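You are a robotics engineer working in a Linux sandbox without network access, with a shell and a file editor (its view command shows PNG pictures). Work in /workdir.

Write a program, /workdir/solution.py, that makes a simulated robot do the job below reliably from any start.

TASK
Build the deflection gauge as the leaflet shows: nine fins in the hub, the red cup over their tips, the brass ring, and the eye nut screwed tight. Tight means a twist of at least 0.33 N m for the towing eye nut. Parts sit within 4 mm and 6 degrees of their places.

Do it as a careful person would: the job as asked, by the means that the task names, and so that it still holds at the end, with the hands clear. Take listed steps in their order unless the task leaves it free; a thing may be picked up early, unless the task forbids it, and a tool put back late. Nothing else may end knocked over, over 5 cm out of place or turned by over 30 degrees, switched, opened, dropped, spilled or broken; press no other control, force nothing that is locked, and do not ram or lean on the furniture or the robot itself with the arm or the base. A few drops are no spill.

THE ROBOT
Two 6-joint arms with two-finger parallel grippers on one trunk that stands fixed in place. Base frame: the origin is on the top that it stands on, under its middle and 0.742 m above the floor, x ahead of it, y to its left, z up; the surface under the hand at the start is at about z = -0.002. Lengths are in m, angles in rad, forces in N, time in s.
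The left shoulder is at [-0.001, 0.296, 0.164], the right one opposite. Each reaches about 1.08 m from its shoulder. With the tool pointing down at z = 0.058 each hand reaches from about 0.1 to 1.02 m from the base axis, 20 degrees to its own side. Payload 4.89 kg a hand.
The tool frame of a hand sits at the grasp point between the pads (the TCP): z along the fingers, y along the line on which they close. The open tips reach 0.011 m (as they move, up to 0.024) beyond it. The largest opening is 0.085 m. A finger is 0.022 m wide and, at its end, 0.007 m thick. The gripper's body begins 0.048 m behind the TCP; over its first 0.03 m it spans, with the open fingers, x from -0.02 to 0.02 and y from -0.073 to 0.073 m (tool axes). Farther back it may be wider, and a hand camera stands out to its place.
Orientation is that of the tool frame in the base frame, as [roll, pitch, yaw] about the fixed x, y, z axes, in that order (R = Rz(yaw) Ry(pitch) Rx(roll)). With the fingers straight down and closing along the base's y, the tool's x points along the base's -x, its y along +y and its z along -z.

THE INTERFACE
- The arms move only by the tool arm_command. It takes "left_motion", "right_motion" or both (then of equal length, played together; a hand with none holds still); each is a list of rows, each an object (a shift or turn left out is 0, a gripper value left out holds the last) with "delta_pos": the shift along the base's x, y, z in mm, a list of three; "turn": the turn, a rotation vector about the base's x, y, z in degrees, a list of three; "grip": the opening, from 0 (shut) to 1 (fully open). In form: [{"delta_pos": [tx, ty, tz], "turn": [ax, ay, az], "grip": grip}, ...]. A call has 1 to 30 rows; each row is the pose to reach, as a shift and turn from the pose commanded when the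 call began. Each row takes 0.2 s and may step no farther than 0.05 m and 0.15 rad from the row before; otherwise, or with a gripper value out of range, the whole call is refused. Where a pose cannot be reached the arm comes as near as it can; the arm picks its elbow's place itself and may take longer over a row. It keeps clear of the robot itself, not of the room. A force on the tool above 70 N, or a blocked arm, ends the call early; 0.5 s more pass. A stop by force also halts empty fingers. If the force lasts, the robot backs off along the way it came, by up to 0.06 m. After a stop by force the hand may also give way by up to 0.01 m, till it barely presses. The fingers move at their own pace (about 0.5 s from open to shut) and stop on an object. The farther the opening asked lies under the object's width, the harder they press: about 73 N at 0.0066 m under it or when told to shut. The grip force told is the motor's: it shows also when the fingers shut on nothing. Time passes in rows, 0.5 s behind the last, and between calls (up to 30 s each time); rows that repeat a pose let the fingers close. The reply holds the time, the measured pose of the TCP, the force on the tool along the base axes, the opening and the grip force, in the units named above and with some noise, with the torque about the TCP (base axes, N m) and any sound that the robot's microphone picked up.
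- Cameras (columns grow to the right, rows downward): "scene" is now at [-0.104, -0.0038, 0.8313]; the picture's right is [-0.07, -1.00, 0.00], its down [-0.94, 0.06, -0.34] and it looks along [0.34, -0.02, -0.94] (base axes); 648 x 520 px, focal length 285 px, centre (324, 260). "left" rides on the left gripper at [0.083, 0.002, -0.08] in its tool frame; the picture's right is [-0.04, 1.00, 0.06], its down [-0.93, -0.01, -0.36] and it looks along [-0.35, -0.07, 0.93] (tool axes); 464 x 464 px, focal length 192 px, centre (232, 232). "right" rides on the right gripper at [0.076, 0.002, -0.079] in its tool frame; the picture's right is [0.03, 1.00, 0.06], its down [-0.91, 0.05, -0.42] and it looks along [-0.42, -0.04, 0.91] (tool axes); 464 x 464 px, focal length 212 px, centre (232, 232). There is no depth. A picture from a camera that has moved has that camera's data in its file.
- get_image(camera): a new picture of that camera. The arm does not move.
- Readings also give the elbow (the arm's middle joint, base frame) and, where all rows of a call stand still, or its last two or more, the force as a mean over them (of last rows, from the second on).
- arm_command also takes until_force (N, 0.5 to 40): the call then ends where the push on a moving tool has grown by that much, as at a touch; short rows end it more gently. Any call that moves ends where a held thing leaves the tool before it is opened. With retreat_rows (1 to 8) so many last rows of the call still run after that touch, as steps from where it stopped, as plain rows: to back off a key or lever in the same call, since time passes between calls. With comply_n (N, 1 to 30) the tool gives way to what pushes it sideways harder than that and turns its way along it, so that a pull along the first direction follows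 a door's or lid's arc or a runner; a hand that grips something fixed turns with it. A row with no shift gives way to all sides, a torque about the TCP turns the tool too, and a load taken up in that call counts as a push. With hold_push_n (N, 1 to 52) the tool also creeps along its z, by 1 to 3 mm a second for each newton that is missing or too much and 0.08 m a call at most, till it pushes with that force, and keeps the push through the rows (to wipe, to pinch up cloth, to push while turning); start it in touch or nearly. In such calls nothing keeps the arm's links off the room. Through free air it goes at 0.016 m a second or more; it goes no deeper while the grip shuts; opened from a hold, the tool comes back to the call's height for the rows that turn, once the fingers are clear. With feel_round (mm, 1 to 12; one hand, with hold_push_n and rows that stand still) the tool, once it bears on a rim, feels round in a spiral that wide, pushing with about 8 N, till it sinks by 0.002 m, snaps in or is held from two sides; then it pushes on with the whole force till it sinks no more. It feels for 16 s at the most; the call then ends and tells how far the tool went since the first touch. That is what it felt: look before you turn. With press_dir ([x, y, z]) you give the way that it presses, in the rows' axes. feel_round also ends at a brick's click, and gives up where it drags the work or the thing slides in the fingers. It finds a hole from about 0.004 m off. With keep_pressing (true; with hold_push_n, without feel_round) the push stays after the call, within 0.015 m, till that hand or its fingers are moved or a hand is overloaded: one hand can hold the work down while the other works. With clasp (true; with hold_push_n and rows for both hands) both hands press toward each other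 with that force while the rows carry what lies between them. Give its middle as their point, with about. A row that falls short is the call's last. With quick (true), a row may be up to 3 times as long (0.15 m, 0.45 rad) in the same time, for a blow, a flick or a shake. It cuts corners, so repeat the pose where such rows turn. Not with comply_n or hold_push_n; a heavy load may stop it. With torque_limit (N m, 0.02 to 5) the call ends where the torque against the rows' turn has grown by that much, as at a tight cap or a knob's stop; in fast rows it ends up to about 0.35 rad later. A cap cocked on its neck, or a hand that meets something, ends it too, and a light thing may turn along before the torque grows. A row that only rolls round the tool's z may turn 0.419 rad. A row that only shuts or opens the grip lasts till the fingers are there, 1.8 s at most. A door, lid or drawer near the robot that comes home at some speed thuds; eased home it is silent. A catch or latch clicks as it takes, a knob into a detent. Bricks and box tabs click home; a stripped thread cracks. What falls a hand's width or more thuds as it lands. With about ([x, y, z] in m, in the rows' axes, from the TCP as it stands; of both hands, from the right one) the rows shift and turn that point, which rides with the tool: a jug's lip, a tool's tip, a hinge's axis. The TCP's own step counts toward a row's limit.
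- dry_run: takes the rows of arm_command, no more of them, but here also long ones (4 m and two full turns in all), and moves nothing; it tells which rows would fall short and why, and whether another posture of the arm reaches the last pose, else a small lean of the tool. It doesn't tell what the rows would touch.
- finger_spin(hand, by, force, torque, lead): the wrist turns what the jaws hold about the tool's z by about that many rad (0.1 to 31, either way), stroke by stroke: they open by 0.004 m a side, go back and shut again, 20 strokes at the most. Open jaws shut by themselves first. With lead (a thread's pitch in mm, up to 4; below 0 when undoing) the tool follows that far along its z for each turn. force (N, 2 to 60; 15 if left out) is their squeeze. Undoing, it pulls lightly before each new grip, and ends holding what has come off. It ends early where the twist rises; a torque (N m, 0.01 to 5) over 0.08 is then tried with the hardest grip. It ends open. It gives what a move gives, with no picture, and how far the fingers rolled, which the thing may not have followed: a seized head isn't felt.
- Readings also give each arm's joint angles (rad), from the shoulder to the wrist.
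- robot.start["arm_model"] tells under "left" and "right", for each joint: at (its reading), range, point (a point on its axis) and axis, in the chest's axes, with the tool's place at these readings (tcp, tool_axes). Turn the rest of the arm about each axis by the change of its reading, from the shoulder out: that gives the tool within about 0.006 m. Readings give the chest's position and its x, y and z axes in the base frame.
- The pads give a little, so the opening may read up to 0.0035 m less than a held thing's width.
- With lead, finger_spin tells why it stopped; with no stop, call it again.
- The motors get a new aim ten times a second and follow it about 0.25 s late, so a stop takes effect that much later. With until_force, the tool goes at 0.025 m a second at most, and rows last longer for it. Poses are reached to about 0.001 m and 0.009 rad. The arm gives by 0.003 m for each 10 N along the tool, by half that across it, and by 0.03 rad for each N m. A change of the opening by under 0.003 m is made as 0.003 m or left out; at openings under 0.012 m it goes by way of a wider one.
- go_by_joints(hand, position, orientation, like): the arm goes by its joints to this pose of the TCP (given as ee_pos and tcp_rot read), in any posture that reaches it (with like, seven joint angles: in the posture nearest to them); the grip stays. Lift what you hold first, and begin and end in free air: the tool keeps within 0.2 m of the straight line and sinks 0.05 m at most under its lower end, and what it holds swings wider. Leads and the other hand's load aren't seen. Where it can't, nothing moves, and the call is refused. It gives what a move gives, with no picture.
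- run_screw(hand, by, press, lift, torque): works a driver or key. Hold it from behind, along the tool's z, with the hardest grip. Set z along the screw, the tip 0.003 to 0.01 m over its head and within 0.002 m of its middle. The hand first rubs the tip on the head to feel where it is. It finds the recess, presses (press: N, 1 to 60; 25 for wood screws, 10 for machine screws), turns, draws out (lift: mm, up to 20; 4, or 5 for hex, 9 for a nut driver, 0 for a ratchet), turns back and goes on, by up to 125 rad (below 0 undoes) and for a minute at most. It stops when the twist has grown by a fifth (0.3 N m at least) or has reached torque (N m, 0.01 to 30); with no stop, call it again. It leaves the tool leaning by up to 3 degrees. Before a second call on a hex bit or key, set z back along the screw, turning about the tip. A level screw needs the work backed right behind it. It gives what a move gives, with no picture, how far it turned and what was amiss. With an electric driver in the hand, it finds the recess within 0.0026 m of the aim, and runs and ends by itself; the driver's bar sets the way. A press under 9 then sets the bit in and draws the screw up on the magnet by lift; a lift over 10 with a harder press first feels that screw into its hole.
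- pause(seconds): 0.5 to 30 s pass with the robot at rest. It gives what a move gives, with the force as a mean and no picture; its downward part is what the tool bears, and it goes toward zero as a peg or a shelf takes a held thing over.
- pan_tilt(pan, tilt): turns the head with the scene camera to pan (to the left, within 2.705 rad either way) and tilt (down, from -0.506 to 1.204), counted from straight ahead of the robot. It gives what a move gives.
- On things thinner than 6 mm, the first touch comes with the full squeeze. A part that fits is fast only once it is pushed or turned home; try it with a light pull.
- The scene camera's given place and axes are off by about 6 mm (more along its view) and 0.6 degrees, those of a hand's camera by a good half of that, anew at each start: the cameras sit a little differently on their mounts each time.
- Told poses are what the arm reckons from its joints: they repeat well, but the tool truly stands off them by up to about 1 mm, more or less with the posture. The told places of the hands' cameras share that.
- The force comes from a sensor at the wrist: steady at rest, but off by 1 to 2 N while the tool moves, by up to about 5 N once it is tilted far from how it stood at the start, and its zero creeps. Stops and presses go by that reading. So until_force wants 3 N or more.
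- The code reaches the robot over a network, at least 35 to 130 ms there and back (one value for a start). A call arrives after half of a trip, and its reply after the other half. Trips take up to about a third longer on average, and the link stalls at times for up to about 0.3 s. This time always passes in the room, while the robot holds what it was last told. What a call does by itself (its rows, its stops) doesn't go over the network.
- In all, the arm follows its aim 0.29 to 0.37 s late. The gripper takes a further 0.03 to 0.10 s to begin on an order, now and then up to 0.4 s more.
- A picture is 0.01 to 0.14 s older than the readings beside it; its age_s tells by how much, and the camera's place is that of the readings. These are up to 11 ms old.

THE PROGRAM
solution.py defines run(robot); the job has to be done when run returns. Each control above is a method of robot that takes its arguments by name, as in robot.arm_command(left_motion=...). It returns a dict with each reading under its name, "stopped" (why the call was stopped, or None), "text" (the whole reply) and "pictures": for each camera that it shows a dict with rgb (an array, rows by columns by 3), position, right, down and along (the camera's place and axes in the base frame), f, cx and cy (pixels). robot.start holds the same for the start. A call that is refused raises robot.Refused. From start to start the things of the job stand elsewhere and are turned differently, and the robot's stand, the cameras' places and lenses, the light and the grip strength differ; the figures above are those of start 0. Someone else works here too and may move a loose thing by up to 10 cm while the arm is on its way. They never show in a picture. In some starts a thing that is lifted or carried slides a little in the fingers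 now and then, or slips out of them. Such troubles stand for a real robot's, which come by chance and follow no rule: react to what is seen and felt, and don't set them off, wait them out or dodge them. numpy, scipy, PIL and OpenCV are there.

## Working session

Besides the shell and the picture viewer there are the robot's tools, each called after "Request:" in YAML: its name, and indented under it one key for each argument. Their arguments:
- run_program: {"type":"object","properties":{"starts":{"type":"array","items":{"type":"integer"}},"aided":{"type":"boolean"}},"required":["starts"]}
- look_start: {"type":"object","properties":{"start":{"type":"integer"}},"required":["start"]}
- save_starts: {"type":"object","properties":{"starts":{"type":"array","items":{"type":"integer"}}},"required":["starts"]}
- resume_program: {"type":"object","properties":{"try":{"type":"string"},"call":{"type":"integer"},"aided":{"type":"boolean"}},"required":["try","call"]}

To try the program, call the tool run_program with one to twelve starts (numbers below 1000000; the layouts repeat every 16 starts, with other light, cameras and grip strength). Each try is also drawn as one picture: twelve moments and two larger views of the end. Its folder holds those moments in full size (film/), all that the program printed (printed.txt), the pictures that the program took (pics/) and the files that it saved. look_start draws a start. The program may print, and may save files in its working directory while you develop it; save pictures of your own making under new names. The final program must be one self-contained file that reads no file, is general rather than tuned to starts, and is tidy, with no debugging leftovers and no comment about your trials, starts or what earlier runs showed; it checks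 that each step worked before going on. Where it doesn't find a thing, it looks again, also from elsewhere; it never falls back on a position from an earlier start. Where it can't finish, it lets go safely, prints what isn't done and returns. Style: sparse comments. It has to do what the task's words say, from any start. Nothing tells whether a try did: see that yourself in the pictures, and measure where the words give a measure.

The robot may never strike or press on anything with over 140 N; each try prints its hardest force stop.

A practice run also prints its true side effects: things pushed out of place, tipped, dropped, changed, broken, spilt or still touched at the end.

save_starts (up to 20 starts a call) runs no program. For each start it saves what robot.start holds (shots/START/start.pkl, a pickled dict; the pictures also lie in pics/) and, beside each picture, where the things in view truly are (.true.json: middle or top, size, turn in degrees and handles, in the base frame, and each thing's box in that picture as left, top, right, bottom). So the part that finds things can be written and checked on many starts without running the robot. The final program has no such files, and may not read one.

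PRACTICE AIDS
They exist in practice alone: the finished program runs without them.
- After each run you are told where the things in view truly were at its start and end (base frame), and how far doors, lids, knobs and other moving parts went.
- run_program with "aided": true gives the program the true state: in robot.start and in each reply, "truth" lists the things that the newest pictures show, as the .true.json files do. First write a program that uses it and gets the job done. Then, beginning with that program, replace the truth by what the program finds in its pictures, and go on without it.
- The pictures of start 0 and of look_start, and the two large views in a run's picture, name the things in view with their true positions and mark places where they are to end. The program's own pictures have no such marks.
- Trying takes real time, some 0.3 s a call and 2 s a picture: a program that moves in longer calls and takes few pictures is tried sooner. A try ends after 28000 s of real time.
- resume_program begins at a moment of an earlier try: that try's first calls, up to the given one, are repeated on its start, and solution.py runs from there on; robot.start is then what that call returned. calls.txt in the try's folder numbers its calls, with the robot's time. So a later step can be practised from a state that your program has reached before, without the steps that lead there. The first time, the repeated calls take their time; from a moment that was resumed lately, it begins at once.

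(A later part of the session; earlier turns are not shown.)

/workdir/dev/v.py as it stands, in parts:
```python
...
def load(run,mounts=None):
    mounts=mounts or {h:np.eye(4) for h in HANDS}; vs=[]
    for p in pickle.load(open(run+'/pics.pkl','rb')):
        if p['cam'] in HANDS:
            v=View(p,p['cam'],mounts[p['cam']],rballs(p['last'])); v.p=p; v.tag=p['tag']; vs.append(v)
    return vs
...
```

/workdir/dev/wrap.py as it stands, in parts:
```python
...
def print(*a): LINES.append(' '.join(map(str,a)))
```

Request:
run_program:
  starts: [43,45,46,47,49,50,51,52,53,54,55,56]

```text
start 43: the program ran to its end; ended at 902 s after 398 calls; force stops 0; side effects: none; picture: runs/031_start43/film.png
truly, at the start (base frame, m): 
truly, at the end (base frame, m): gauge hub and shaft middle [0.181, 0.041, 0.094], turned 60.0 degrees; gauge fin middle [0.196, 0.002, 0.077], turned -68.0 degrees; gauge fin middle [0.167, 0.003, 0.077], turned -110.0 degrees; gauge fin middle [0.146, 0.021, 0.077], turned -151.0 degrees; gauge fin middle [0.141, 0.048, 0.077], turned 169.0 degrees; gauge fin middle [0.155, 0.072, 0.077], turned 129.0 degrees; gauge fin middle [0.217, 0.02, 0.077], turned -30.0 degrees; gauge fin middle [0.221, 0.047, 0.077], turned 9.0 degrees; gauge fin middle [0.208, 0.071, 0.077], turned 49.0 degrees; gauge fin middle [0.182, 0.082, 0.077], turned 89.0 degrees; red fin cup middle [0.181, 0.04, 0.155], turned 77.0 degrees; brass thrust ring middle [0.181, 0.041, 0.174], turned 162.0 degrees; towing eye nut middle [0.181, 0.041, 0.207], turned -153.0 degrees; leaflet middle [0.456, 0.031, 0.14], turned -87.0 degrees; wooden fin holder middle [0.176, -0.166, 0.012], turned -91.0 degrees
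 390  887.2 DONE

start 45: the program ran to its end; ended at 255 s after 112 calls; force stops 0; side effects: none; picture: runs/031_start45/film.png
truly, at the start (base frame, m): gauge hub and shaft middle [0.214, 0.124, 0.091], turned -102.0 degrees; gauge fin middle [0.265, -0.235, 0.075], turned -143.0 degrees; gauge fin middle [0.242, -0.204, 0.075], turned -143.0 degrees; gauge fin middle [0.212, -0.178, 0.075], turned -144.0 degrees; gauge fin middle [0.195, -0.141, 0.075], turned -143.0 degrees; gauge fin middle [0.172, -0.11, 0.075], turned -143.0 degrees; gauge fin middle [0.029, 0.085, 0.075], turned 166.0 degrees; gauge fin middle [0.038, 0.123, 0.075], turned 166.0 degrees; gauge fin middle [0.047, 0.161, 0.075], turned 166.0 degrees; gauge fin middle [0.056, 0.199, 0.075], turned 166.0 degrees; red fin cup middle [0.164, -0.035, 0.01], turned 22.0 degrees; brass thrust ring middle [0.179, 0.286, 0.001], turned 159.0 degrees; towing eye nut middle [0.319, 0.195, 0.005], turned 67.0 degrees
truly, at the end (base frame, m): gauge hub and shaft middle [0.24, 0.09, 0.091], turned -102.0 degrees; gauge fin middle [0.263, -0.232, 0.075], turned -143.0 degrees; gauge fin middle [0.243, -0.204, 0.075], turned -143.0 degrees; gauge fin middle [0.213, -0.179, 0.075], turned -144.0 degrees; gauge fin middle [0.196, -0.142, 0.075], turned -143.0 degrees; gauge fin middle [0.172, -0.111, 0.075], turned -143.0 degrees; gauge fin middle [0.029, 0.085, 0.075], turned 166.0 degrees; gauge fin middle [0.038, 0.123, 0.075], turned 166.0 degrees; gauge fin middle [0.047, 0.161, 0.075], turned 166.0 degrees; gauge fin middle [0.056, 0.199, 0.075], turned 166.0 degrees; red fin cup middle [0.164, -0.035, 0.01], turned 22.0 degrees; brass thrust ring middle [0.179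, 0.286, 0.001], turned 159.0 degrees; wooden fin holder middle [0.226, -0.161, 0.011], turned 127.0 degrees
Trouble: the fin cannot be passed to the other hand.
Trouble: the fin cannot be passed to the other hand.
Trouble: the fin cannot be passed to the other hand.
Trouble: the fin cannot be passed to the other hand.
Trouble: the fin cannot be passed to the other hand.
Trouble: the fin cannot be passed to the other hand.
Trouble: the fin cannot be passed to the other hand.
Trouble: the fin cannot be passed to the other hand.
Trouble: the fin cannot be passed to the other hand.   98  225.6 FAILED fin 1

start 46: the program ran to its end; ended at 894 s after 398 calls; force stops 0; side effects: none; picture: runs/031_start46/film.png
truly, at the start (base frame, m): gauge hub and shaft middle [0.184, 0.007, 0.099], turned 113.0 degrees; gauge fin middle [0.179, 0.326, 0.081], turned -9.0 degrees; gauge fin middle [0.172, 0.283, 0.081], turned -9.0 degrees; gauge fin middle [0.165, 0.24, 0.081], turned -9.0 degrees; gauge fin middle [0.159, 0.198, 0.081], turned -9.0 degrees; gauge fin middle [0.152, 0.155, 0.081], turned -9.0 degrees; gauge fin middle [0.254, -0.201, 0.081], turned -7.0 degrees; gauge fin middle [0.249, -0.244, 0.081], turned -7.0 degrees; gauge fin middle [0.244, -0.287, 0.081], turned -7.0 degrees; gauge fin middle [0.239, -0.33, 0.081], turned -7.0 degrees; red fin cup middle [-0.045, 0.213, 0.009], turned 0.0 degrees; brass thrust ring middle [0.018, -0.243, -0.002], turned 0.0 degrees; towing eye nut middle [0.027, -0.155, 0.004], turned 129.0 degrees; leaflet middle [0.422, 0.041, 0.134], turned -93.0 degrees; duct tape middle [0.527, -0.451, 0.016], turned -111.0 degrees; wooden fin holder middle [0.231, -0.264, 0.01], turned -97.0 degrees
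truly, at the end (base frame, m): gauge hub and shaft middle [0.192, 0.012, 0.099], turned 110.0 degrees; gauge fin middle [0.233, 0.026, 0.081], turned 20.0 degrees; gauge fin middle [0.233, -0.003, 0.081], turned -20.0 degrees; gauge fin middle [0.214, -0.026, 0.081], turned -58.0 degrees; gauge fin middle [0.183, 0.055, 0.081], turned 100.0 degrees; gauge fin middle [0.214, 0.05, 0.081], turned 60.0 degrees; gauge fin middle [0.158, 0.039, 0.081], turned 141.0 degrees; gauge fin middle [0.158, -0.017, 0.081], turned -140.0 degrees; gauge fin middle [0.148, 0.011, 0.081], turned 180.0 degrees; gauge fin middle [0.184, -0.032, 0.081], turned -100.0 degrees; red fin cup middle [0.191, 0.011, 0.166], turned -26.0 degrees; brass thrust ring middle [0.191, 0.011, 0.186], turned 19.0 degrees; towing eye nut middle [0.192, 0.012, 0.222], turned 41.0 degrees; leaflet middle [0.422, 0.041, 0.134], turned -93.0 degrees; wooden fin holder middle [0.231, -0.264, 0.01], turned -97.0 degrees
 389  880.0 DONE

start 47: the program ran to its end; ended at 1093 s after 512 calls; force stops 0; side effects: none; picture: runs/031_start47/film.png
truly, at the start (base frame, m): 
truly, at the end (base frame, m): gauge hub and shaft middle [0.179, 0.02, 0.091], turned 156.0 degrees; gauge fin middle [0.176, -0.02, 0.075], turned -95.0 degrees; gauge fin middle [0.203, -0.012, 0.075], turned -54.0 degrees; gauge fin middle [0.139, 0.017, 0.075], turned -174.0 degrees; gauge fin middle [0.151, -0.008, 0.075], turned -136.0 degrees; gauge fin middle [0.147, 0.044, 0.075], turned 145.0 degrees; gauge fin middle [0.218, 0.01, 0.075], turned -15.0 degrees; gauge fin middle [0.216, 0.037, 0.075], turned 25.0 degrees; gauge fin middle [0.195, 0.057, 0.075], turned 68.0 degrees; gauge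 fin middle [0.169, 0.059, 0.075], turned 105.0 degrees; red fin cup middle [0.18, 0.02, 0.151], turned 144.0 degrees; brass thrust ring middle [0.18, 0.02, 0.169], turned -10.0 degrees; towing eye nut middle [0.179, 0.02, 0.201], turned -80.0 degrees; leaflet middle [0.44, -0.086, 0.133], turned -91.0 degrees; wooden fin holder middle [0.195, 0.298, 0.011], turned -92.0 degrees
 504 1079.3 DONE

start 49: the program ran to its end; ended at 839 s after 405 calls; force stops 0; side effects: none; picture: runs/031_start49/film.png
truly, at the start (base frame, m): gauge hub and shaft middle [0.158, 0.007, 0.104], turned 157.0 degrees; gauge fin middle [0.19, 0.328, 0.086], turned 5.0 degrees; gauge fin middle [0.195, 0.283, 0.086], turned 5.0 degrees; gauge fin middle [0.199, 0.239, 0.086], turned 5.0 degrees; gauge fin middle [0.203, 0.195, 0.086], turned 5.0 degrees; gauge fin middle [0.176, -0.123, 0.086], turned 15.0 degrees; gauge fin middle [0.188, -0.166, 0.086], turned 15.0 degrees; gauge fin middle [0.199, -0.21, 0.086], turned 15.0 degrees; gauge fin middle [0.21, -0.253, 0.086], turned 15.0 degrees; red fin cup middle [0.03, 0.221, 0.012], turned -69.0 degrees; brass thrust ring middle [0.043, -0.23, 0.001], turned 119.0 degrees; towing eye nut middle [0.249, -0.312, 0.006], turned -153.0 degrees; duct tape middle [0.535, -0.386, 0.02], turned -65.0 degrees; leaflet middle [0.412, -0.036, 0.12], turned -87.0 degrees; wooden fin holder middle [0.178, -0.192, 0.013], turned -75.0 degrees
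truly, at the end (base frame, m): gauge hub and shaft middle [0.189, 0.014, 0.104], turned 147.0 degrees; gauge fin middle [0.178, -0.03, 0.086], turned -103.0 degrees; gauge fin middle [0.208, -0.027, 0.086], turned -63.0 degrees; gauge fin middle [0.152, -0.013, 0.086], turned -143.0 degrees; gauge fin middle [0.184, 0.059, 0.086], turned 96.0 degrees; gauge fin middle [0.213, 0.051, 0.086], turned 59.0 degrees; gauge fin middle [0.23, -0.005, 0.086], turned -23.0 degrees; gauge fin middle [0.233, 0.026, 0.086], turned 17.0 degrees; gauge fin middle [0.156, 0.045, 0.086], turned 137.0 degrees; gauge fin middle [0.144, 0.017, 0.086], turned 177.0 degrees; red fin cup middle [0.189, 0.014, 0.173], turned -107.0 degrees; brass thrust ring middle [0.189, 0.013, 0.194], turned 124.0 degrees; towing eye nut middle [0.189, 0.014, 0.231], turned -128.0 degrees; leaflet middle [0.412, -0.036, 0.12], turned -87.0 degrees; wooden fin holder middle [0.179, 0.282, 0.013], turned -85.0 degrees; wooden fin holder middle [0.178, -0.192, 0.013], turned -75.0 degrees
Trouble: the fin has shifted.
 396  825.8 DONE

start 50: the program ran to its end; ended at 966 s after 456 calls; force stops 0; side effects: none; picture: runs/031_start50/film.png
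truly, at the start (base frame, m): gauge hub and shaft middle [0.193, 0.017, 0.097], turned -164.0 degrees; gauge fin middle [0.161, 0.319, 0.08], turned 1.0 degrees; gauge fin middle [0.164, 0.278, 0.08], turned 3.0 degrees; gauge fin middle [0.166, 0.237, 0.08], turned 3.0 degrees; gauge fin middle [0.168, 0.196, 0.08], turned 3.0 degrees; gauge fin middle [0.17, 0.155, 0.08], turned 3.0 degrees; gauge fin middle [0.28, -0.082, 0.08], turned -22.0 degrees; gauge fin middle [0.264, -0.12, 0.08], turned -22.0 degrees; gauge fin middle [0.248, -0.158, 0.08], turned -22.0 degrees; gauge fin middle [0.233, -0.196, 0.08], turned -22.0 degrees; red fin cup middle [0.038, 0.184, 0.012], turned 132.0 degrees; brass thrust ring middle [0.177, -0.247, 0.002], turned 150.0 degrees; towing eye nut middle [0.072, -0.204, 0.007], turned 5.0 degrees; leaflet middle [0.458, 0.05, 0.122], turned -71.0 degrees; duct tape middle [0.519, -0.526, 0.019], turned -109.0 degrees; wooden fin holder middle [0.243, -0.133, 0.013], turned -112.0 degrees
truly, at the end (base frame, m): gauge hub and shaft middle [0.193, 0.018, 0.097], turned -166.0 degrees; gauge fin middle [0.232, 0.034, 0.08], turned 23.0 degrees; gauge fin middle [0.216, -0.017, 0.08], turned -57.0 degrees; gauge fin middle [0.233, 0.005, 0.08], turned -17.0 degrees; gauge fin middle [0.151, 0.016, 0.08], turned -176.0 degrees; gauge fin middle [0.212, 0.056, 0.08], turned 66.0 degrees; gauge fin middle [0.184, 0.059, 0.08], turned 104.0 degrees; gauge fin middle [0.16, 0.043, 0.08], turned 144.0 degrees; gauge fin middle [0.162, -0.01, 0.08], turned -137.0 degrees; gauge fin middle [0.188, -0.024, 0.08], turned -96.0 degrees; red fin cup middle [0.194, 0.018, 0.16], turned 152.0 degrees; brass thrust ring middle [0.194, 0.018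, 0.18], turned 166.0 degrees; towing eye nut middle [0.193, 0.018, 0.214], turned 92.0 degrees; leaflet middle [0.458, 0.05, 0.122], turned -71.0 degrees; wooden fin holder middle [0.151, 0.236, 0.013], turned -87.0 degrees; wooden fin holder middle [0.243, -0.133, 0.013], turned -112.0 degrees
 448  952.6 DONE

start 51: the program ran to its end; ended at 893 s after 421 calls; force stops 0; side effects: none; picture: runs/031_start51/film.png
truly, at the start (base frame, m): gauge hub and shaft middle [0.148, 0.101, 0.094], turned 149.0 degrees; gauge fin middle [0.171, -0.162, 0.076], turned 167.0 degrees; gauge fin middle [0.181, -0.121, 0.076], turned 167.0 degrees; gauge fin middle [0.19, -0.08, 0.076], turned 167.0 degrees; gauge fin middle [0.2, -0.039, 0.076], turned 167.0 degrees; gauge fin middle [0.21, 0.002, 0.076], turned 164.0 degrees; gauge fin middle [0.204, 0.183, 0.076], turned 167.0 degrees; gauge fin middle [0.214, 0.224, 0.076], turned 167.0 degrees; gauge fin middle [0.223, 0.265, 0.076], turned 167.0 degrees; gauge fin middle [0.232, 0.306, 0.076], turned 167.0 degrees; red fin cup middle [0.015, 0.255, 0.006], turned -177.0 degrees; brass thrust ring middle [0.11, -0.229, -0.004], turned 70.0 degrees; towing eye nut middle [0.276, -0.224, 0.001], turned -34.0 degrees; leaflet middle [0.435, 0.053, 0.12], turned -93.0 degrees; enamel mug middle [0.579, 0.449, 0.029], turned -94.0 degrees; wooden fin holder middle [0.205, -0.083, 0.007], turned 77.0 degrees
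truly, at the end (base frame, m): gauge hub and shaft middle [0.146, 0.102, 0.094], turned 147.0 degrees; gauge fin middle [0.104, 0.104, 0.076], turned 177.0 degrees; gauge fin middle [0.115, 0.131, 0.076], turned 137.0 degrees; gauge fin middle [0.169, 0.138, 0.076], turned 58.0 degrees; gauge fin middle [0.185, 0.085, 0.076], turned -23.0 degrees; gauge fin middle [0.137, 0.06, 0.076], turned -103.0 degrees; gauge fin middle [0.166, 0.064, 0.076], turned -63.0 degrees; gauge fin middle [0.187, 0.116, 0.076], turned 20.0 degrees; gauge fin middle [0.141, 0.144, 0.076], turned 97.0 degrees; gauge fin middle [0.112, 0.076, 0.076], turned -143.0 degrees; red fin cup middle [0.146, 0.101, 0.159], turned 176.0 degrees; brass thrust ring middle [0.147, 0.101, 0.179], turned 86.0 degrees; towing eye nut middle [0.146, 0.102, 0.213], turned -51.0 degrees; leaflet middle [0.435, 0.053, 0.12], turned -93.0 degrees; wooden fin holder middle [0.233, 0.241, 0.007], turned 77.0 degrees; wooden fin holder middle [0.205, -0.083, 0.007], turned 77.0 degrees
 412  879.2 DONE

start 52: the program ran to its end; ended at 965 s after 430 calls; force stops 0; side effects: none; picture: runs/031_start52/film.png
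truly, at the start (base frame, m): gauge hub and shaft middle [0.13, 0.126, 0.088], turned 2.0 degrees; gauge fin middle [0.183, -0.15, 0.072], turned -140.0 degrees; gauge fin middle [0.158, -0.12, 0.072], turned -140.0 degrees; gauge fin middle [0.133, -0.091, 0.072], turned -140.0 degrees; gauge fin middle [0.107, -0.061, 0.072], turned -140.0 degrees; gauge fin middle [0.082, -0.032, 0.072], turned -140.0 degrees; gauge fin middle [0.202, 0.248, 0.072], turned 177.0 degrees; gauge fin middle [0.205, 0.286, 0.072], turned 177.0 degrees; gauge fin middle [0.207, 0.325, 0.072], turned 177.0 degrees; gauge fin middle [0.209, 0.364, 0.072], turned 177.0 degrees; red fin cup middle [0.092, 0.293, 0.007], turned -133.0 degrees; brass thrust ring middle [0.268, -0.088, -0.002], turned 0.0 degrees; towing eye nut middle [0.062, -0.241, 0.003], turned -142.0 degrees; leaflet middle [0.458, 0.065, 0.134], turned -96.0 degrees; wooden fin holder middle [0.22, 0.305, 0.008], turned 87.0 degrees; wooden fin holder middle [0.143, -0.082, 0.008], turned 130.0 degrees
truly, at the end (base frame, m): gauge hub and shaft middle [0.129, 0.127, 0.088], turned -1.0 degrees; gauge fin middle [0.103, 0.096, 0.072], turned -131.0 degrees; gauge fin middle [0.089, 0.12, 0.072], turned -170.0 degrees; gauge fin middle [0.128, 0.087, 0.072], turned -91.0 degrees; gauge fin middle [0.168, 0.119, 0.072], turned -11.0 degrees; gauge fin middle [0.143, 0.164, 0.072], turned 70.0 degrees; gauge fin middle [0.115, 0.164, 0.072], turned 109.0 degrees; gauge fin middle [0.094, 0.147, 0.072], turned 149.0 degrees; gauge fin middle [0.154, 0.095, 0.072], turned -51.0 degrees; gauge fin middle [0.163, 0.147, 0.072], turned 32.0 degrees; red fin cup middle [0.129, 0.126, 0.147], turned -81.0 degrees;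 brass thrust ring middle [0.129, 0.126, 0.166], turned 27.0 degrees; towing eye nut middle [0.129, 0.127, 0.198], turned 32.0 degrees; leaflet middle [0.458, 0.065, 0.134], turned -96.0 degrees; wooden fin holder middle [0.22, 0.305, 0.008], turned 87.0 degrees; wooden fin holder middle [0.143, -0.082, 0.008], turned 130.0 degrees
 421  949.6 DONE

start 53: the program ran to its end; ended at 938 s after 437 calls; force stops 0; side effects: none; picture: runs/031_start53/film.png
truly, at the start (base frame, m): gauge hub and shaft middle [0.126, -0.012, 0.098], turned -4.0 degrees; gauge fin middle [0.234, 0.257, 0.081], turned -6.0 degrees; gauge fin middle [0.23, 0.216, 0.081], turned -6.0 degrees; gauge fin middle [0.226, 0.175, 0.081], turned -6.0 degrees; gauge fin middle [0.222, 0.134, 0.081], turned -6.0 degrees; gauge fin middle [0.218, 0.093, 0.081], turned -6.0 degrees; gauge fin middle [0.153, -0.084, 0.081], turned -23.0 degrees; gauge fin middle [0.137, -0.122, 0.081], turned -23.0 degrees; gauge fin middle [0.12, -0.16, 0.081], turned -23.0 degrees; gauge fin middle [0.105, -0.198, 0.081], turned -23.0 degrees; red fin cup middle [-0.01, 0.241, 0.012], turned -166.0 degrees; brass thrust ring middle [-0.03, -0.181, 0.003], turned 76.0 degrees; towing eye nut middle [0.216, -0.098, 0.008], turned 10.0 degrees; leaflet middle [0.4, 0.074, 0.133], turned -86.0 degrees; duct tape middle [0.472, -0.435, 0.024], turned -68.0 degrees; lid middle [0.584, -0.829, 0.152], turned -71.0 degrees
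truly, at the end (base frame, m): gauge hub and shaft middle [0.188, 0.031, 0.098], turned -8.0 degrees; gauge fin middle [0.146, 0.03, 0.081], turned -178.0 degrees; gauge fin middle [0.21, -0.004, 0.081], turned -59.0 degrees; gauge fin middle [0.155, 0.058, 0.081], turned 141.0 degrees; gauge fin middle [0.207, 0.069, 0.081], turned 65.0 degrees; gauge fin middle [0.227, 0.047, 0.081], turned 22.0 degrees; gauge fin middle [0.228, 0.018, 0.081], turned -19.0 degrees; gauge fin middle [0.18, 0.073, 0.081], turned 102.0 degrees; gauge fin middle [0.157, 0.003, 0.081], turned -139.0 degrees; gauge fin middle [0.182, -0.011, 0.081], turned -99.0 degrees; red fin cup middle [0.189, 0.031, 0.161], turned 146.0 degrees; brass thrust ring middle [0.188, 0.031, 0.18], turned -152.0 degrees; towing eye nut middle [0.188, 0.031, 0.214], turned -96.0 degrees; leaflet middle [0.4, 0.074, 0.133], turned -86.0 degrees; wooden fin holder middle [0.211, 0.177, 0.013], turned -96.0 degrees; wooden fin holder middle [0.114, -0.139, 0.013], turned -113.0 degrees
 428  924.5 DONE

start 54: the program ran to its end; ended at 986 s after 421 calls; force stops 0; side effects: none; picture: runs/031_start54/film.png
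truly, at the start (base frame, m): gauge hub and shaft middle [0.207, 0.122, 0.105], turned 71.0 degrees; gauge fin middle [0.21, 0.408, 0.087], turned 3.0 degrees; gauge fin middle [0.213, 0.363, 0.087], turned 3.0 degrees; gauge fin middle [0.215, 0.318, 0.087], turned 3.0 degrees; gauge fin middle [0.217, 0.273, 0.087], turned 3.0 degrees; gauge fin middle [0.22, 0.228, 0.087], turned 3.0 degrees; gauge fin middle [0.266, -0.071, 0.087], turned 15.0 degrees; gauge fin middle [0.277, -0.115, 0.087], turned 15.0 degrees; gauge fin middle [0.289, -0.158, 0.087], turned 15.0 degrees; gauge fin middle [0.3, -0.202, 0.087], turned 15.0 degrees; red fin cup middle [0.03, 0.171, 0.011], turned 136.0 degrees; brass thrust ring middle [0.0, -0.192, 0.001], turned 108.0 degrees; towing eye nut middle [0.118, -0.151, 0.006], turned -145.0 degrees; duct tape middle [0.571, -0.315, 0.018], turned -29.0 degrees; wooden fin holder middle [0.267, -0.141, 0.012], turned -75.0 degrees; leaflet middle [0.45, 0.137, 0.119], turned -97.0 degrees
truly, at the end (base frame, m): gauge hub and shaft middle [0.209, 0.123, 0.105], turned 69.0 degrees; gauge fin middle [0.252, 0.137, 0.087], turned 19.0 degrees; gauge fin middle [0.163, 0.124, 0.087], turned 179.0 degrees; gauge fin middle [0.174, 0.154, 0.087], turned 139.0 degrees; gauge fin middle [0.202, 0.168, 0.087], turned 99.0 degrees; gauge fin middle [0.233, 0.163, 0.087], turned 58.0 degrees; gauge fin middle [0.173, 0.094, 0.087], turned -141.0 degrees; gauge fin middle [0.231, 0.083, 0.087], turned -60.0 degrees; gauge fin middle [0.2, 0.078, 0.087], turned -101.0 degrees; gauge fin middle [0.251, 0.106, 0.087], turned -21.0 degrees; red fin cup middle [0.208, 0.123, 0.175], turned 18.0 degrees; brass thrust ring middle [0.208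, 0.123, 0.196], turned 12.0 degrees; towing eye nut middle [0.209, 0.123, 0.233], turned -85.0 degrees; leaflet middle [0.45, 0.137, 0.119], turned -97.0 degrees; wooden fin holder middle [0.267, -0.141, 0.012], turned -75.0 degrees; wooden fin holder middle [0.199, 0.317, 0.012], turned -87.0 degrees
 413  972.6 DONE

start 55: the program ran to its end; ended at 1477 s after 838 calls; force stops 0; side effects: none; picture: runs/031_start55/film.png
truly, at the start (base frame, m): gauge hub and shaft middle [0.091, 0.19, 0.103], turned 115.0 degrees; gauge fin middle [0.237, 0.521, 0.084], turned -14.0 degrees; gauge fin middle [0.226, 0.477, 0.084], turned -14.0 degrees; gauge fin middle [0.215, 0.433, 0.084], turned -14.0 degrees; gauge fin middle [0.205, 0.39, 0.084], turned -14.0 degrees; gauge fin middle [0.194, 0.346, 0.084], turned -14.0 degrees; gauge fin middle [0.154, 0.0, 0.084], turned -2.0 degrees; gauge fin middle [0.152, -0.044, 0.084], turned -2.0 degrees; gauge fin middle [0.15, -0.089, 0.084], turned -2.0 degrees; gauge fin middle [0.148, -0.134, 0.084], turned -2.0 degrees; red fin cup middle [0.037, 0.297, 0.01], turned 89.0 degrees; towing eye nut middle [0.295, -0.047, 0.004], turned 103.0 degrees; duct tape middle [0.552, -0.25, 0.017], turned -121.0 degrees; wooden fin holder middle [0.2, 0.437, 0.011], turned -104.0 degrees; lid middle [0.597, -0.666, 0.138], turned -70.0 degrees; penetrating oil can middle [0.597, -0.666, 0.07], turned -70.0 degrees
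truly, at the end (base frame, m): gauge hub and shaft middle [0.15, 0.113, 0.103], turned 115.0 degrees; gauge fin middle [0.118, 0.081, 0.084], turned -135.0 degrees; gauge fin middle [0.176, 0.075, 0.084], turned -55.0 degrees; gauge fin middle [0.146, 0.067, 0.084], turned -95.0 degrees; gauge fin middle [0.112, 0.139, 0.084], turned 146.0 degrees; gauge fin middle [0.169, 0.154, 0.084], turned 65.0 degrees; gauge fin middle [0.195, 0.101, 0.084], turned -15.0 degrees; gauge fin middle [0.192, 0.133, 0.084], turned 25.0 degrees; gauge fin middle [0.138, 0.157, 0.084], turned 105.0 degrees; gauge fin middle [0.104, 0.109, 0.084], turned -175.0 degrees; red fin cup middle [0.15, 0.112, 0.172], turned 0.0 degrees; brass thrust ring middle [0.016, -0.325, 0.013], turned -104.0 degrees; towing eye nut middle [0.295, -0.047, 0.004], turned 103.0 degrees; leaflet middle [0.433, 0.23, 0.123], turned -91.0 degrees; wooden fin holder middle [0.2, 0.437, 0.011], turned -104.0 degrees; lid middle [0.597, -0.666, 0.138], turned -70.0 degrees
Trouble: the brass ring slipped out of the fingers.
Trouble: the brass ring is nowhere to be seen.
Trouble: the brass ring is nowhere to be seen.
Trouble: the brass ring is nowhere to be seen.
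Trouble: the brass ring is nowhere to be seen.
Trouble: the brass ring is nowhere to be seen.
Trouble: the brass ring is nowhere to be seen.
Trouble: the brass ring is nowhere to be seen.
Trouble: the brass ring is nowhere to be seen.  834 1471.4 FAILED the brass ring

start 56: the program ran to its end; ended at 1042 s after 501 calls; force stops 0; side effects: none; picture: runs/031_start56/film.png
truly, at the start (base frame, m): gauge hub and shaft middle [0.115, -0.025, 0.096], turned -175.0 degrees; gauge fin middle [0.237, -0.029, 0.08], turned 5.0 degrees; gauge fin middle [0.241, -0.069, 0.08], turned 5.0 degrees; gauge fin middle [0.244, -0.109, 0.08], turned 5.0 degrees; gauge fin middle [0.248, -0.149, 0.08], turned 5.0 degrees; gauge fin middle [0.252, -0.189, 0.08], turned 5.0 degrees; gauge fin middle [0.188, 0.287, 0.08], turned -11.0 degrees; gauge fin middle [0.18, 0.247, 0.08], turned -11.0 degrees; gauge fin middle [0.173, 0.208, 0.08], turned -11.0 degrees; gauge fin middle [0.165, 0.168, 0.08], turned -11.0 degrees; red fin cup middle [-0.058, 0.208, 0.012], turned 100.0 degrees; brass thrust ring middle [0.309, -0.255, 0.003], turned -51.0 degrees; towing eye nut middle [0.158, -0.285, 0.008], turned 86.0 degrees; leaflet middle [0.432, 0.079, 0.139], turned -87.0 degrees; duct tape middle [0.562, -0.381, 0.022], turned -133.0 degrees
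truly, at the end (base frame, m): gauge hub and shaft middle [0.178, 0.059, 0.096], turned -177.0 degrees; gauge fin middle [0.214, 0.04, 0.08], turned -27.0 degrees; gauge fin middle [0.204, 0.091, 0.08], turned 54.0 degrees; gauge fin middle [0.143, 0.038, 0.08], turned -147.0 degrees; gauge fin middle [0.166, 0.02, 0.08], turned -107.0 degrees; gauge fin middle [0.194, 0.021, 0.08], turned -67.0 degrees; gauge fin middle [0.138, 0.065, 0.08], turned 172.0 degrees; gauge fin middle [0.151, 0.09, 0.08], turned 133.0 degrees; gauge fin middle [0.176, 0.1, 0.08], turned 93.0 degrees; gauge fin middle [0.219, 0.068, 0.08], turned 14.0 degrees; red fin cup middle [0.179, 0.059, 0.158], turned 124.0 degrees; brass thrust ring middle [0.179, 0.059, 0.177], turned 0.0 degrees; towing eye nut middle [0.178, 0.059, 0.211], turned 160.0 degrees; leaflet middle [0.432, 0.079, 0.139], turned -87.0 degrees; wooden fin holder middle [0.162, 0.229, 0.013], turned -101.0 degrees; wooden fin holder middle [0.23, -0.11, 0.013], turned -85.0 degrees
Trouble: the fingers did not get hold of the red cup.
Trouble: the red cup is no longer where it was.
 492 1028.0 DONE
```

```bash
cd /workdir && cut -c1-210 runs/031_start45/log.txt | uniq | head -50; grep -n -B6 -A14 "slipped" runs/031_start55/log.txt | cut -c1-170
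```

```text
   0    0.0 STEP finding the parts cpu 0
  64  131.8   find red cup True worth 0.64 [ 0.1636 -0.0352  0.0086] pic 27 
  64  131.8   find brass ring True worth 0.65 [0.1793 0.2857 0.0009] pic 27 
  64  131.8   find eye nut True worth 0.53 [0.3241 0.194  0.005 ] pic 27 
  64  131.8 bench -3.6 size 0.892 
  64  131.8 STEP making room around the hub cpu 70
  68  166.2   sight hub True worth 0.64 pic 28 score 0.69 n 183 [-0.1  0.2  0.1] [ 0.  0. -0.] 
  71  172.4  take left hub True cost 0.00 [0.2138 0.1232 0.0258] w 18.5/18.2 F [-0.7  1.9  0.4] 59.8
  76  183.2 STEP fin 1 cpu 70
  80  192.9   sight fin True worth 0.61 pic 29 score 0.61 n 85 [ 0.  -0.3  0. ] [-0.1 -0.1  0.1] 
  83  199.1  take right fin True cost 0.00 [ 0.2672 -0.2345  0.0796] w 4.4/4.5 F [ 0.1  0.3 -0.2] 56.4
  89  208.4   slid pic 30 score 0.59 n 43 [-0.5 -0.2  0.2] [-0.   0.2  0. ] 
  89  208.4   hold right by right [-0.5  0.   0.2] [0.  0.2 0. ] 
  93  215.3   sight fin True worth 0.69 pic 31 score 0.69 n 69 [0.6 0.3 0. ] [ 0.  -0.3 -0.1] 
  96  221.4  take left fin True cost 2.97 [ 0.1722 -0.0305  0.1617] w 4.4/4.5 F [-0.4  3.4  0.4] 56.9
Trouble: the fin cannot be passed to the other hand.
  98  225.6 FAILED fin 1
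 106  247.4   lower 0.1 stop True F [-0.   0.1  1.6] M [ 17.4 -18.3  27.1]
139- 339  673.8   lower -0.8 stop True F [ 0.1 -0.4  1.4] M [ 32.6 -23.   -6.2]
140- 342  678.0   sight red cup True worth 0.80 pic 64 score 0.63 n 130 [ 0.6 -0.1  0.2] [ 0. -0. -0.] 
141- 342  678.0 STEP the brass ring cpu 53
142- 346  686.0   sight brass ring True worth 0.71 pic 65 score 0.70 n 105 [-0.8  0.3 -0. ] [0. 0. 0.] 
143- 349  692.3  take right brass ring True cost 0.00 [-0.0041 -0.1374 -0.0009] w 38.0/38.3 F [-0.3 -1.1 -0.5] 81.4
144- 355  699.4    NOTE stopped in row 7 (right hand): the held thing left the tool; the commanded pose is now the measured one
145:Trouble: the brass ring slipped out of the fingers.
146- 362  707.0   look right [ 0.1656 -0.0243  0.2664]
147- 366  712.8   look right [0.0127 0.0817 0.2684]
148- 370  718.1   look right [ 0.0367 -0.1348  0.2213]
149- 370  718.1   find brass ring False worth 0.19 [0.0872 0.0286 0.2634] pic 68 
150- 375  727.5   look right [0.1016 0.2814 0.2224]
151- 378  733.6   look right [0.0231 0.0306 0.2681]
152- 378  733.6   find brass ring False worth 0.21 [0.0872 0.0286 0.2634] pic 70 
153- 382  738.9   look right [ 0.0239 -0.0319  0.268 ]
154- 385  743.4   look right [ 0.2241 -0.1182  0.2181]
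155- 385  743.4   find brass ring False worth 0.22 [0.0872 0.0286 0.2634] pic 72 
156- 388  747.2   look right [0.3662 0.0674 0.268 ]
157- 391  752.0   look right [0.2346 0.2829 0.2192]
158- 391  752.0   find brass ring False worth 0.17 [0.0872 0.0286 0.2634] pic 74 
159- 394  756.3   look right [0.3422 0.0469 0.2177]
```

View /workdir/runs/031_start45/film.png

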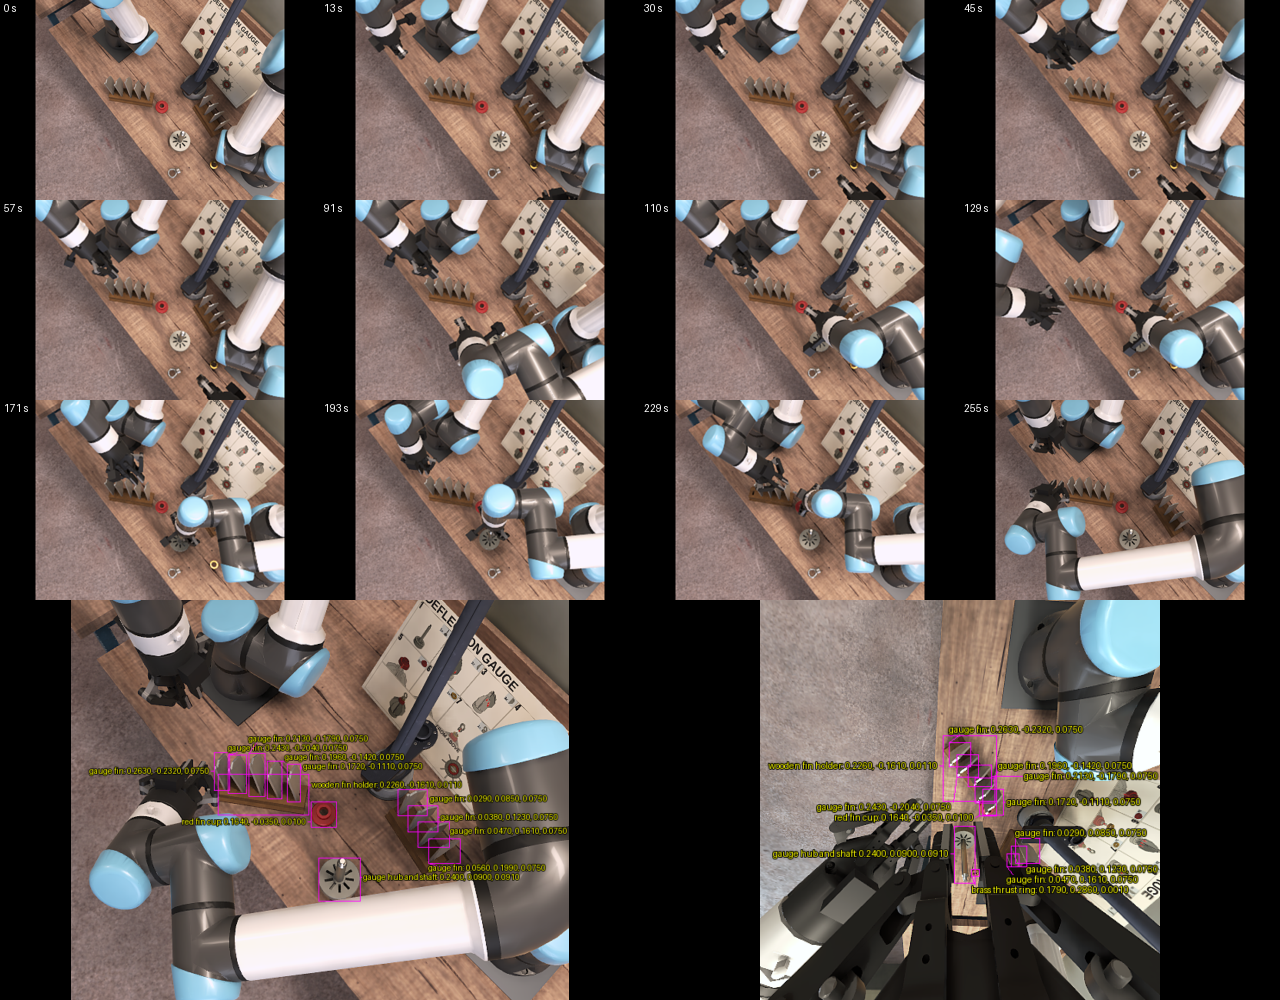

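```bash
cd /workdir && cat dev/w.py && cat src/e_find.py && python - <<'EOF'
import pickle,numpy as np
S=pickle.load(open('runs/031_start45/state.pkl','rb'))
for k,T,s,seat,there,n in S[64][1]['things']: print(k,T[:3,3].round(3),round(np.degrees(np.arctan2(T[1,0],T[0,0]))),round(s,3),n if k=='Rack' else '')
EOF
```

```text
import pickle,sys,time,glob,os
for f in sorted(glob.glob('src/?_*.py')): exec(compile(open(f).read(),f,'exec'))
exec(open('dev/wrap.py').read().split("LAST={}")[0])
D=np.radians
def rballs(last):
    out=[]
    for h in HANDS:
        c,r=arm_balls(h,np.delete(last[h+'_joint angles'],2),hand_balls(float(np.clip(last[h+'_width'],0,.085)))); out.append(np.column_stack([c[0],r]))
    return np.vstack(out)
def pics(run): return pickle.load(open(run+'/pics.pkl','rb'))
def rgb(p): return p['rgb'] if p['rgb'].ndim==3 else cv2.imdecode(p['rgb'],1)
class Dummy: Refused=ValueError
def moment(p):
    "job and view as they were at a picture"
    d=Dummy(); d.start=p['last']; j=Job(d)
    if p.get('state'): restore(j,p['state'])
    v=View({**p,'rgb':rgb(p)},p['cam'],j.arms[p['cam']].mount,rballs(p['last'])); v.p=p; CTX['truth']=p['truth']; CTX['job']=j
    return j,v
def overlay(v,items,size=300,blockers=None,pad=12):
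    P=[v.project(apply(T,v.outline(sh,T,s,blockers)[0]*s)) for sh,T,s in items]; A=np.vstack(P)
    if len(A)<4: return None
    c=(A.min(0)+A.max(0))/2; K=size/(np.ptp(A,axis=0).max()+2*pad)
    im=cv2.warpAffine(v.rgb.astype(np.uint8),np.array([[K,0,size/2-K*c[0]],[0,K,size/2-K*c[1]]]),(size,size),flags=cv2.INTER_CUBIC)
    for p,col in zip(P,itertools.cycle([(0,255,255),(255,0,255),(0,255,0),(0,0,255)])):
        for x in (p-c)*K+size/2: cv2.circle(im,(int(x[0]*16),int(x[1]*16)),12,col,-1,cv2.LINE_AA,4)
    return im
def show(ims,cols=6,out='dev/a.png'):
    ims=[i for i in ims if i is not None]; h=max(i.shape[0] for i in ims); w=max(i.shape[1] for i in ims); cols=min(cols,len(ims))
    ims=[np.pad(i if i.ndim==3 else np.dstack([i]*3),((0,h-i.shape[0]),(0,w-i.shape[1]),(0,0))) for i in ims]
    while len(ims)%cols: ims.append(ims[0]*0)
    cv2.imwrite(out,np.vstack([np.hstack(ims[i:i+cols]) for i in range(0,len(ims),cols)])[...,::-1])


# ---------------------------------------------------------------- finding things

BENCH_AREA = np.array([(-0.06, -0.52), (0.46, 0.52)])


class Level:
    """The edges that the views agree on in one level plane."""
    CELL = 0.002

    def __init__(self, views, z, area=BENCH_AREA):
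        self.z, self.grid = z, level_grid(area[0] - 0.1, area[1] + 0.1, self.CELL, z)
        field, weights = np.zeros((*self.grid.shape[:2], 2), np.float32), 0.5
        for view in views:
            pixels, shown = view.open_to(self.grid)
            ranges = np.linalg.norm(view.eye - self.grid, axis=-1)
            weight = shown * np.clip(((view.eye[2] - z) / ranges - 0.35) / 0.4, 0, 1) * np.minimum(0.45 / ranges, 2)
            if weight.any():
                edges = edge_field(sample(view.rgb, pixels))
                grain = 2.5 * np.median(np.linalg.norm(edges[weight > 0], axis=-1)) + 0.005
                field += crests(edges, grain) * weight[..., None]
                weights = weights + weight[..., None]
        field /= weights
        self.field = cv2.GaussianBlur(field, (0, 0), 1) - cv2.GaussianBlur(field, (0, 0), 8)

    def likely(self, shape, size, rests, count):
        """The poses, each a rest shifted along the bench, where the shape's edges at this level fit best."""
        maps = []
        for T in rests:
            points, tangents = shape.placed(pose(axes=T[:3, :3])).outline(Z * 100)
            points = points * size + T[:3, 3]
            keep = (np.abs(points[:, 2] - self.z) < 0.012) & (np.abs(tangents[:, 2]) < 0.8)
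            cells = np.round(points[keep, :2] / self.CELL).astype(int)
            half = np.abs(cells).max()
            kernel = np.zeros((2 * half + 1, 2 * half + 1, 2), np.float32)
            np.add.at(kernel, (cells[:, 1] + half, cells[:, 0] + half), -doubled(tangents[keep]) / keep.sum())
            maps.append(sum(cv2.filter2D(self.field[..., k], -1, kernel[..., k], borderType=cv2.BORDER_CONSTANT)
                            for k in (0, 1)))
        return peaks(maps, rests, self.grid, count)


def peaks(maps, rests, grid, count):
    which, best, found = np.argmax(maps, 0), np.max(maps, 0), []
    for _ in range(count):
        x, y = cv2.minMaxLoc(best)[3]
        found.append(shifted(rests[which[y, x]], grid[y, x] * (1, 1, 0)))
        cv2.circle(best, (x, y), 14, -1, -1)
    return found


def spun(T, count, whole=2 * np.pi):
    return [flat_pose(0, 0, 0, whole * k / count) @ T for k in range(count)]


def nearest_views(views, point, count):
    """The views that show a point best."""
    around = point + np.vstack([np.eye(3), -np.eye(3)[:2]])[None] * 0.025
    worth = [view.open_to(around)[1].mean() / np.linalg.norm(view.eye - point) for view in views]
    return [views[k] for k in np.argsort(worth)[::-1][:count]]


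def on_bench(T, shift, yaw, size=0.0):
    return Slack(pose(T[:3, 3]), (shift, shift, 0.0005), (0, 0, yaw), size)


def find_hub(views, bench):
    guesses = Level(views, bench + HUB_TOP * 0.96).likely(HUB, 0.96, spun(pose(Z * bench), 4, 2 * np.pi / FINS), 3)
    fits = [Fit(HUB, T, 0.96, on_bench(T, 0.002, 0.08, 0.06), nearest_views(views, T[:3, 3] + Z * 0.03, 8))
            for T in guesses]
    return max((fit.search().refine() for fit in fits), key=lambda fit: fit.score)


def faces_of(shape, T, size):
    return apply(T, shape.faces * size)


def in_slot(T, size, lean):
    return Slack(T @ pose(np.array([0.009, 0, 0.012]) * size), (0.001, 0.001, 0.0005), (lean, lean / 2, 0.03))


def fit_rack(views, T, size, slots):
    """Fits of a rack and then of each fin in it, which may lean in its slot."""
    def fin_faces(T):
        return [faces_of(FIN.placed(seat), T, size) for seat in rack_seats(slots)]

    rack = Fit(rack_shape(slots), T, size, on_bench(T, 0.005, 0.04), views, np.vstack(fin_faces(T)))
    T = rack.search((4, 2, 1), 200).refine().T
    fits, faces = [rack], fin_faces(T) + [faces_of(rack.shape, T, size)]
    for k, seat in enumerate(rack_seats(slots)):
        foot = T @ grown(seat, size)
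        fin = Fit(FIN, foot, size, in_slot(foot, size, 0.06), views, np.vstack(faces[:k] + faces[k + 1:]))
        fits.append(fin.search((2, 1), 200).refine((2.5, 1.5)))
    return fits


def find_racks(views, bench, size):
    """For each rack, the fits of the rack and of its fins."""
    seeds, racks = [], []
    ledge, foot = np.array([0.013, 0, 0.147]) * size, np.array([0.009, 0, 0.012]) * size
    rests = spun(pose((-ledge[0], 0, bench + 0.008)), 36)
    for T in Level(views, bench + 0.155 * size).likely(FIN, size, rests, 24):
        near = nearest_views(views, T[:3, 3] + Z * 0.08, 7)
        for G in (T, turned_about(T, apply(T, ledge), Z * np.pi)):
            slack = Slack(G @ pose(ledge), (0.006, 0.002, 0.0005), (0.05, 0.02, 0.12))
            seeds.append(Fit(FIN, G, size, slack, near).search().refine((2.5, 1.5)))
    for seed in sorted(seeds, key=lambda fit: -fit.score)[:FINS + 3]:
        fins = [fit for rack in racks for fit in rack[1:]]
        if len(fins) < FINS and all(gap(seed.T, fin.T)[0] > 0.05 for fin in fins):
            upright = flat_pose(*apply(seed.T, foot)[:2], bench + 0.02 * size, yaw_of(seed.T)) @ pose(-foot)
            rack = max((fit_rack(seed.views, upright @ inverse(grown(seat, size)), size, slots)
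                        for slots in (4, 5) for seat in rack_seats(slots)),
                       key=lambda fits: sum(fit.score - 0.22 for fit in fits))
            if np.median([fit.score for fit in rack]) > 0.3:
                racks.append(rack)
    return racks


def find_stray_fin(views, size, bench, area, solids, blockers, cell=0.004):
    """Fits of a fin that rests on the bench or on a holder in any attitude, its middle within an area."""
    outline = strokes(FIN_CORNERS / MM, 12).edges
    middle, border = outline[:, 0].mean(0), int(0.09 / cell)
    grid = level_grid(area[0] - border * cell, area[1] + border * cell, cell, bench + 0.003)
    volume = []
    for level in range(int(0.21 / cell)):
        points = grid + Z * level * cell
        forms, shown = (sum(each) for each in zip(*(view.edge_forms(points, blockers) for view in views)))
        volume.append(forms * ((solid_distances(points, solids).min(-1) > 0.002) / (shown + 1))[..., None])
    volume = np.array(volume, np.float32)
    inner, found = grid[border:-border, border:-border], []
    for pitch in np.arange(-1.5, 1.55, 0.125):
        for roll in np.linspace(0, 2 * np.pi, 4 * int(1 + 5.9 * np.cos(pitch)), endpoint=False):
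            rest = pose(axes=turn(Y * (np.pi / 2 + pitch)) @ turn(Z * roll)) @ pose(-middle * size)
            for floor in (0, HUB_TOP * size)[:1 + (abs(pitch) > 0.9)]:
                rests, maps = spun(shifted(rest, Z * (floor - apply(rest, FIN_CORNERS * size)[:, 2].min())), 52), []
                for T in rests:
                    cells = np.round(apply(T, outline[:, 0] * size) / cell).astype(int) + (border, border, 0)
                    maps.append(sum(volume[z, y:y + inner.shape[0], x:x + inner.shape[1]] @ form
                                    for (x, y, z), form in zip(cells, squares(np.float32(outline[:, 1] @ T[:3, :3].T)))))
                found.append((np.max(maps), shifted(peaks(maps, rests, inner, 1)[0], Z * (bench + 0.002))))

    def fitted(T):
        return Fit(FIN, T, size, Slack(pose(apply(T, middle * size)), 0.002, 0.07), views, blockers).search().refine()

    fits = sorted((fitted(T) for _, T in sorted(found, key=first)[-20:]), key=lambda fit: -fit.score)
    lookalikes = [pose(Z * 0.16 * size, turn(X * np.pi)), pose(Z * 0.171 * size, turn(X * np.pi)), pose(Z * 0.014), pose(-Z * 0.014)]
    return fits + [fitted(fit.T @ T) for fit in fits[:4] for T in lookalikes]


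def tints(view, points):
    """How red and how blue a grid of points looks, and which of them the view shows."""
    pixels, shown = view.open_to(points)
    return np.log(sample(view.rgb, pixels) + 8) @ np.array([(1, -0.5), (-1, -0.5), (0, 1)]), shown


def standing_out(fit, tint):
    """How much more of a tint there is just inside a small thing's fitted outline than just outside."""
    faces, contrasts = faces_of(fit.shape, fit.T, fit.size), []
    middle, patch = (faces.min((0, 1)) + faces.max((0, 1))) / 2, level_grid((-0.045, -0.045), (0.045, 0.045), 0.002, 0)
    for view in fit.views:
        grid = middle + patch @ axes_from(view.T[:3, 0], middle - view.eye).T
        colours, shown = tints(view, grid)
        inside = np.float32(face_ranges(view.eye, unit(grid - view.eye).reshape(-1, 3), faces) < 9).reshape(shown.shape)
        sides = np.maximum(np.multiply.outer((1, -1), (inside - cv2.GaussianBlur(inside, (0, 0), 2)) * shown), 0)
        if sides.sum((1, 2)).min() > 5:
            contrasts.append(np.subtract(*(np.average(colours @ tint, weights=side) for side in sides)))
    return np.median(contrasts or [0.0])


def bare_bench(views, bench):
    """A grid on the bench, and where enough views show the colour of its wood."""
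    grid = level_grid((-0.45, -0.7), (0.75, 0.7), 0.005, bench)
    middle = np.all(np.abs(grid[..., :2] - (0.16, 0)) < (0.16, 0.33), -1)
    votes = 0
    for hand in HANDS:
        tint, shown = map(np.array, zip(*(tints(view, grid) for view in views if view.hand == hand)))
        blue = tint[..., 1] - np.median(tint[shown & middle, 1])
        votes = votes + (shown * ((np.abs(blue + 0.1) < 0.2) - 0.15)).sum(0)
    return grid, (votes > 0).astype(np.float32)


def find_leaflet(views, grid, bare):
    """The leaflet's stand, sought where the bench's colour has a hole of its size."""
    rests, maps = spun(pose(Z * grid[0, 0, 2]), 24, np.pi), []
    for T in rests:
        out = (np.abs(apply(inverse(T), level_grid((-0.28, -0.28), (0.281, 0.281), 0.005, 0))[..., :2]) - LEAFLET_HALF)
        inside, around = out.max(-1) < 0, np.abs(out.max(-1) - 0.025) < 0.025
        maps.append(cv2.filter2D(bare, -1, around / around.sum() - inside / inside.sum(), borderType=cv2.BORDER_CONSTANT))
    fits = [Fit(LEAFLET, T @ pose(Y * k * 0.03), 1.0, Slack(T, (0.01, 0.02, 0), (0, 0, 0.06), 0.06), views)
            for T in peaks(maps, rests, grid, 4) for k in (-1, 0, 1)]
    return max((fit.search((8, 4, 4, 2, 1)).refine() for fit in fits), key=lambda fit: (fit.score - 0.1) * fit.count)
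Rack [ 0.226 -0.161 -0.003] -143 0.892 5
Rack [ 0.056  0.138 -0.003] 167 0.892 4
Fin [ 0.189 -0.09   0.004] -143 0.892 
Fin [ 0.213 -0.12   0.004] -143 0.892 
Fin [ 0.236 -0.151  0.006] -144 0.892 
Fin [ 0.259 -0.182  0.004] -143 0.892 
Fin [ 0.283 -0.213  0.004] -143 0.892 
Fin [0.083 0.192 0.004] 166 0.892 
Fin [0.073 0.154 0.004] 167 0.892 
Fin [0.064 0.116 0.004] 167 0.892 
Fin [0.055 0.078 0.004] 166 0.892 
Hub [ 0.214  0.124 -0.003] 8 0.892 
Leaflet [-0.115  0.108 -0.004] 77 0.902 
Cup [ 0.164 -0.035 -0.004] 0 0.892 
Ring [ 0.179  0.286 -0.004] 0 0.892 
Nut [0.294 0.205 0.012] -19 0.892 
```

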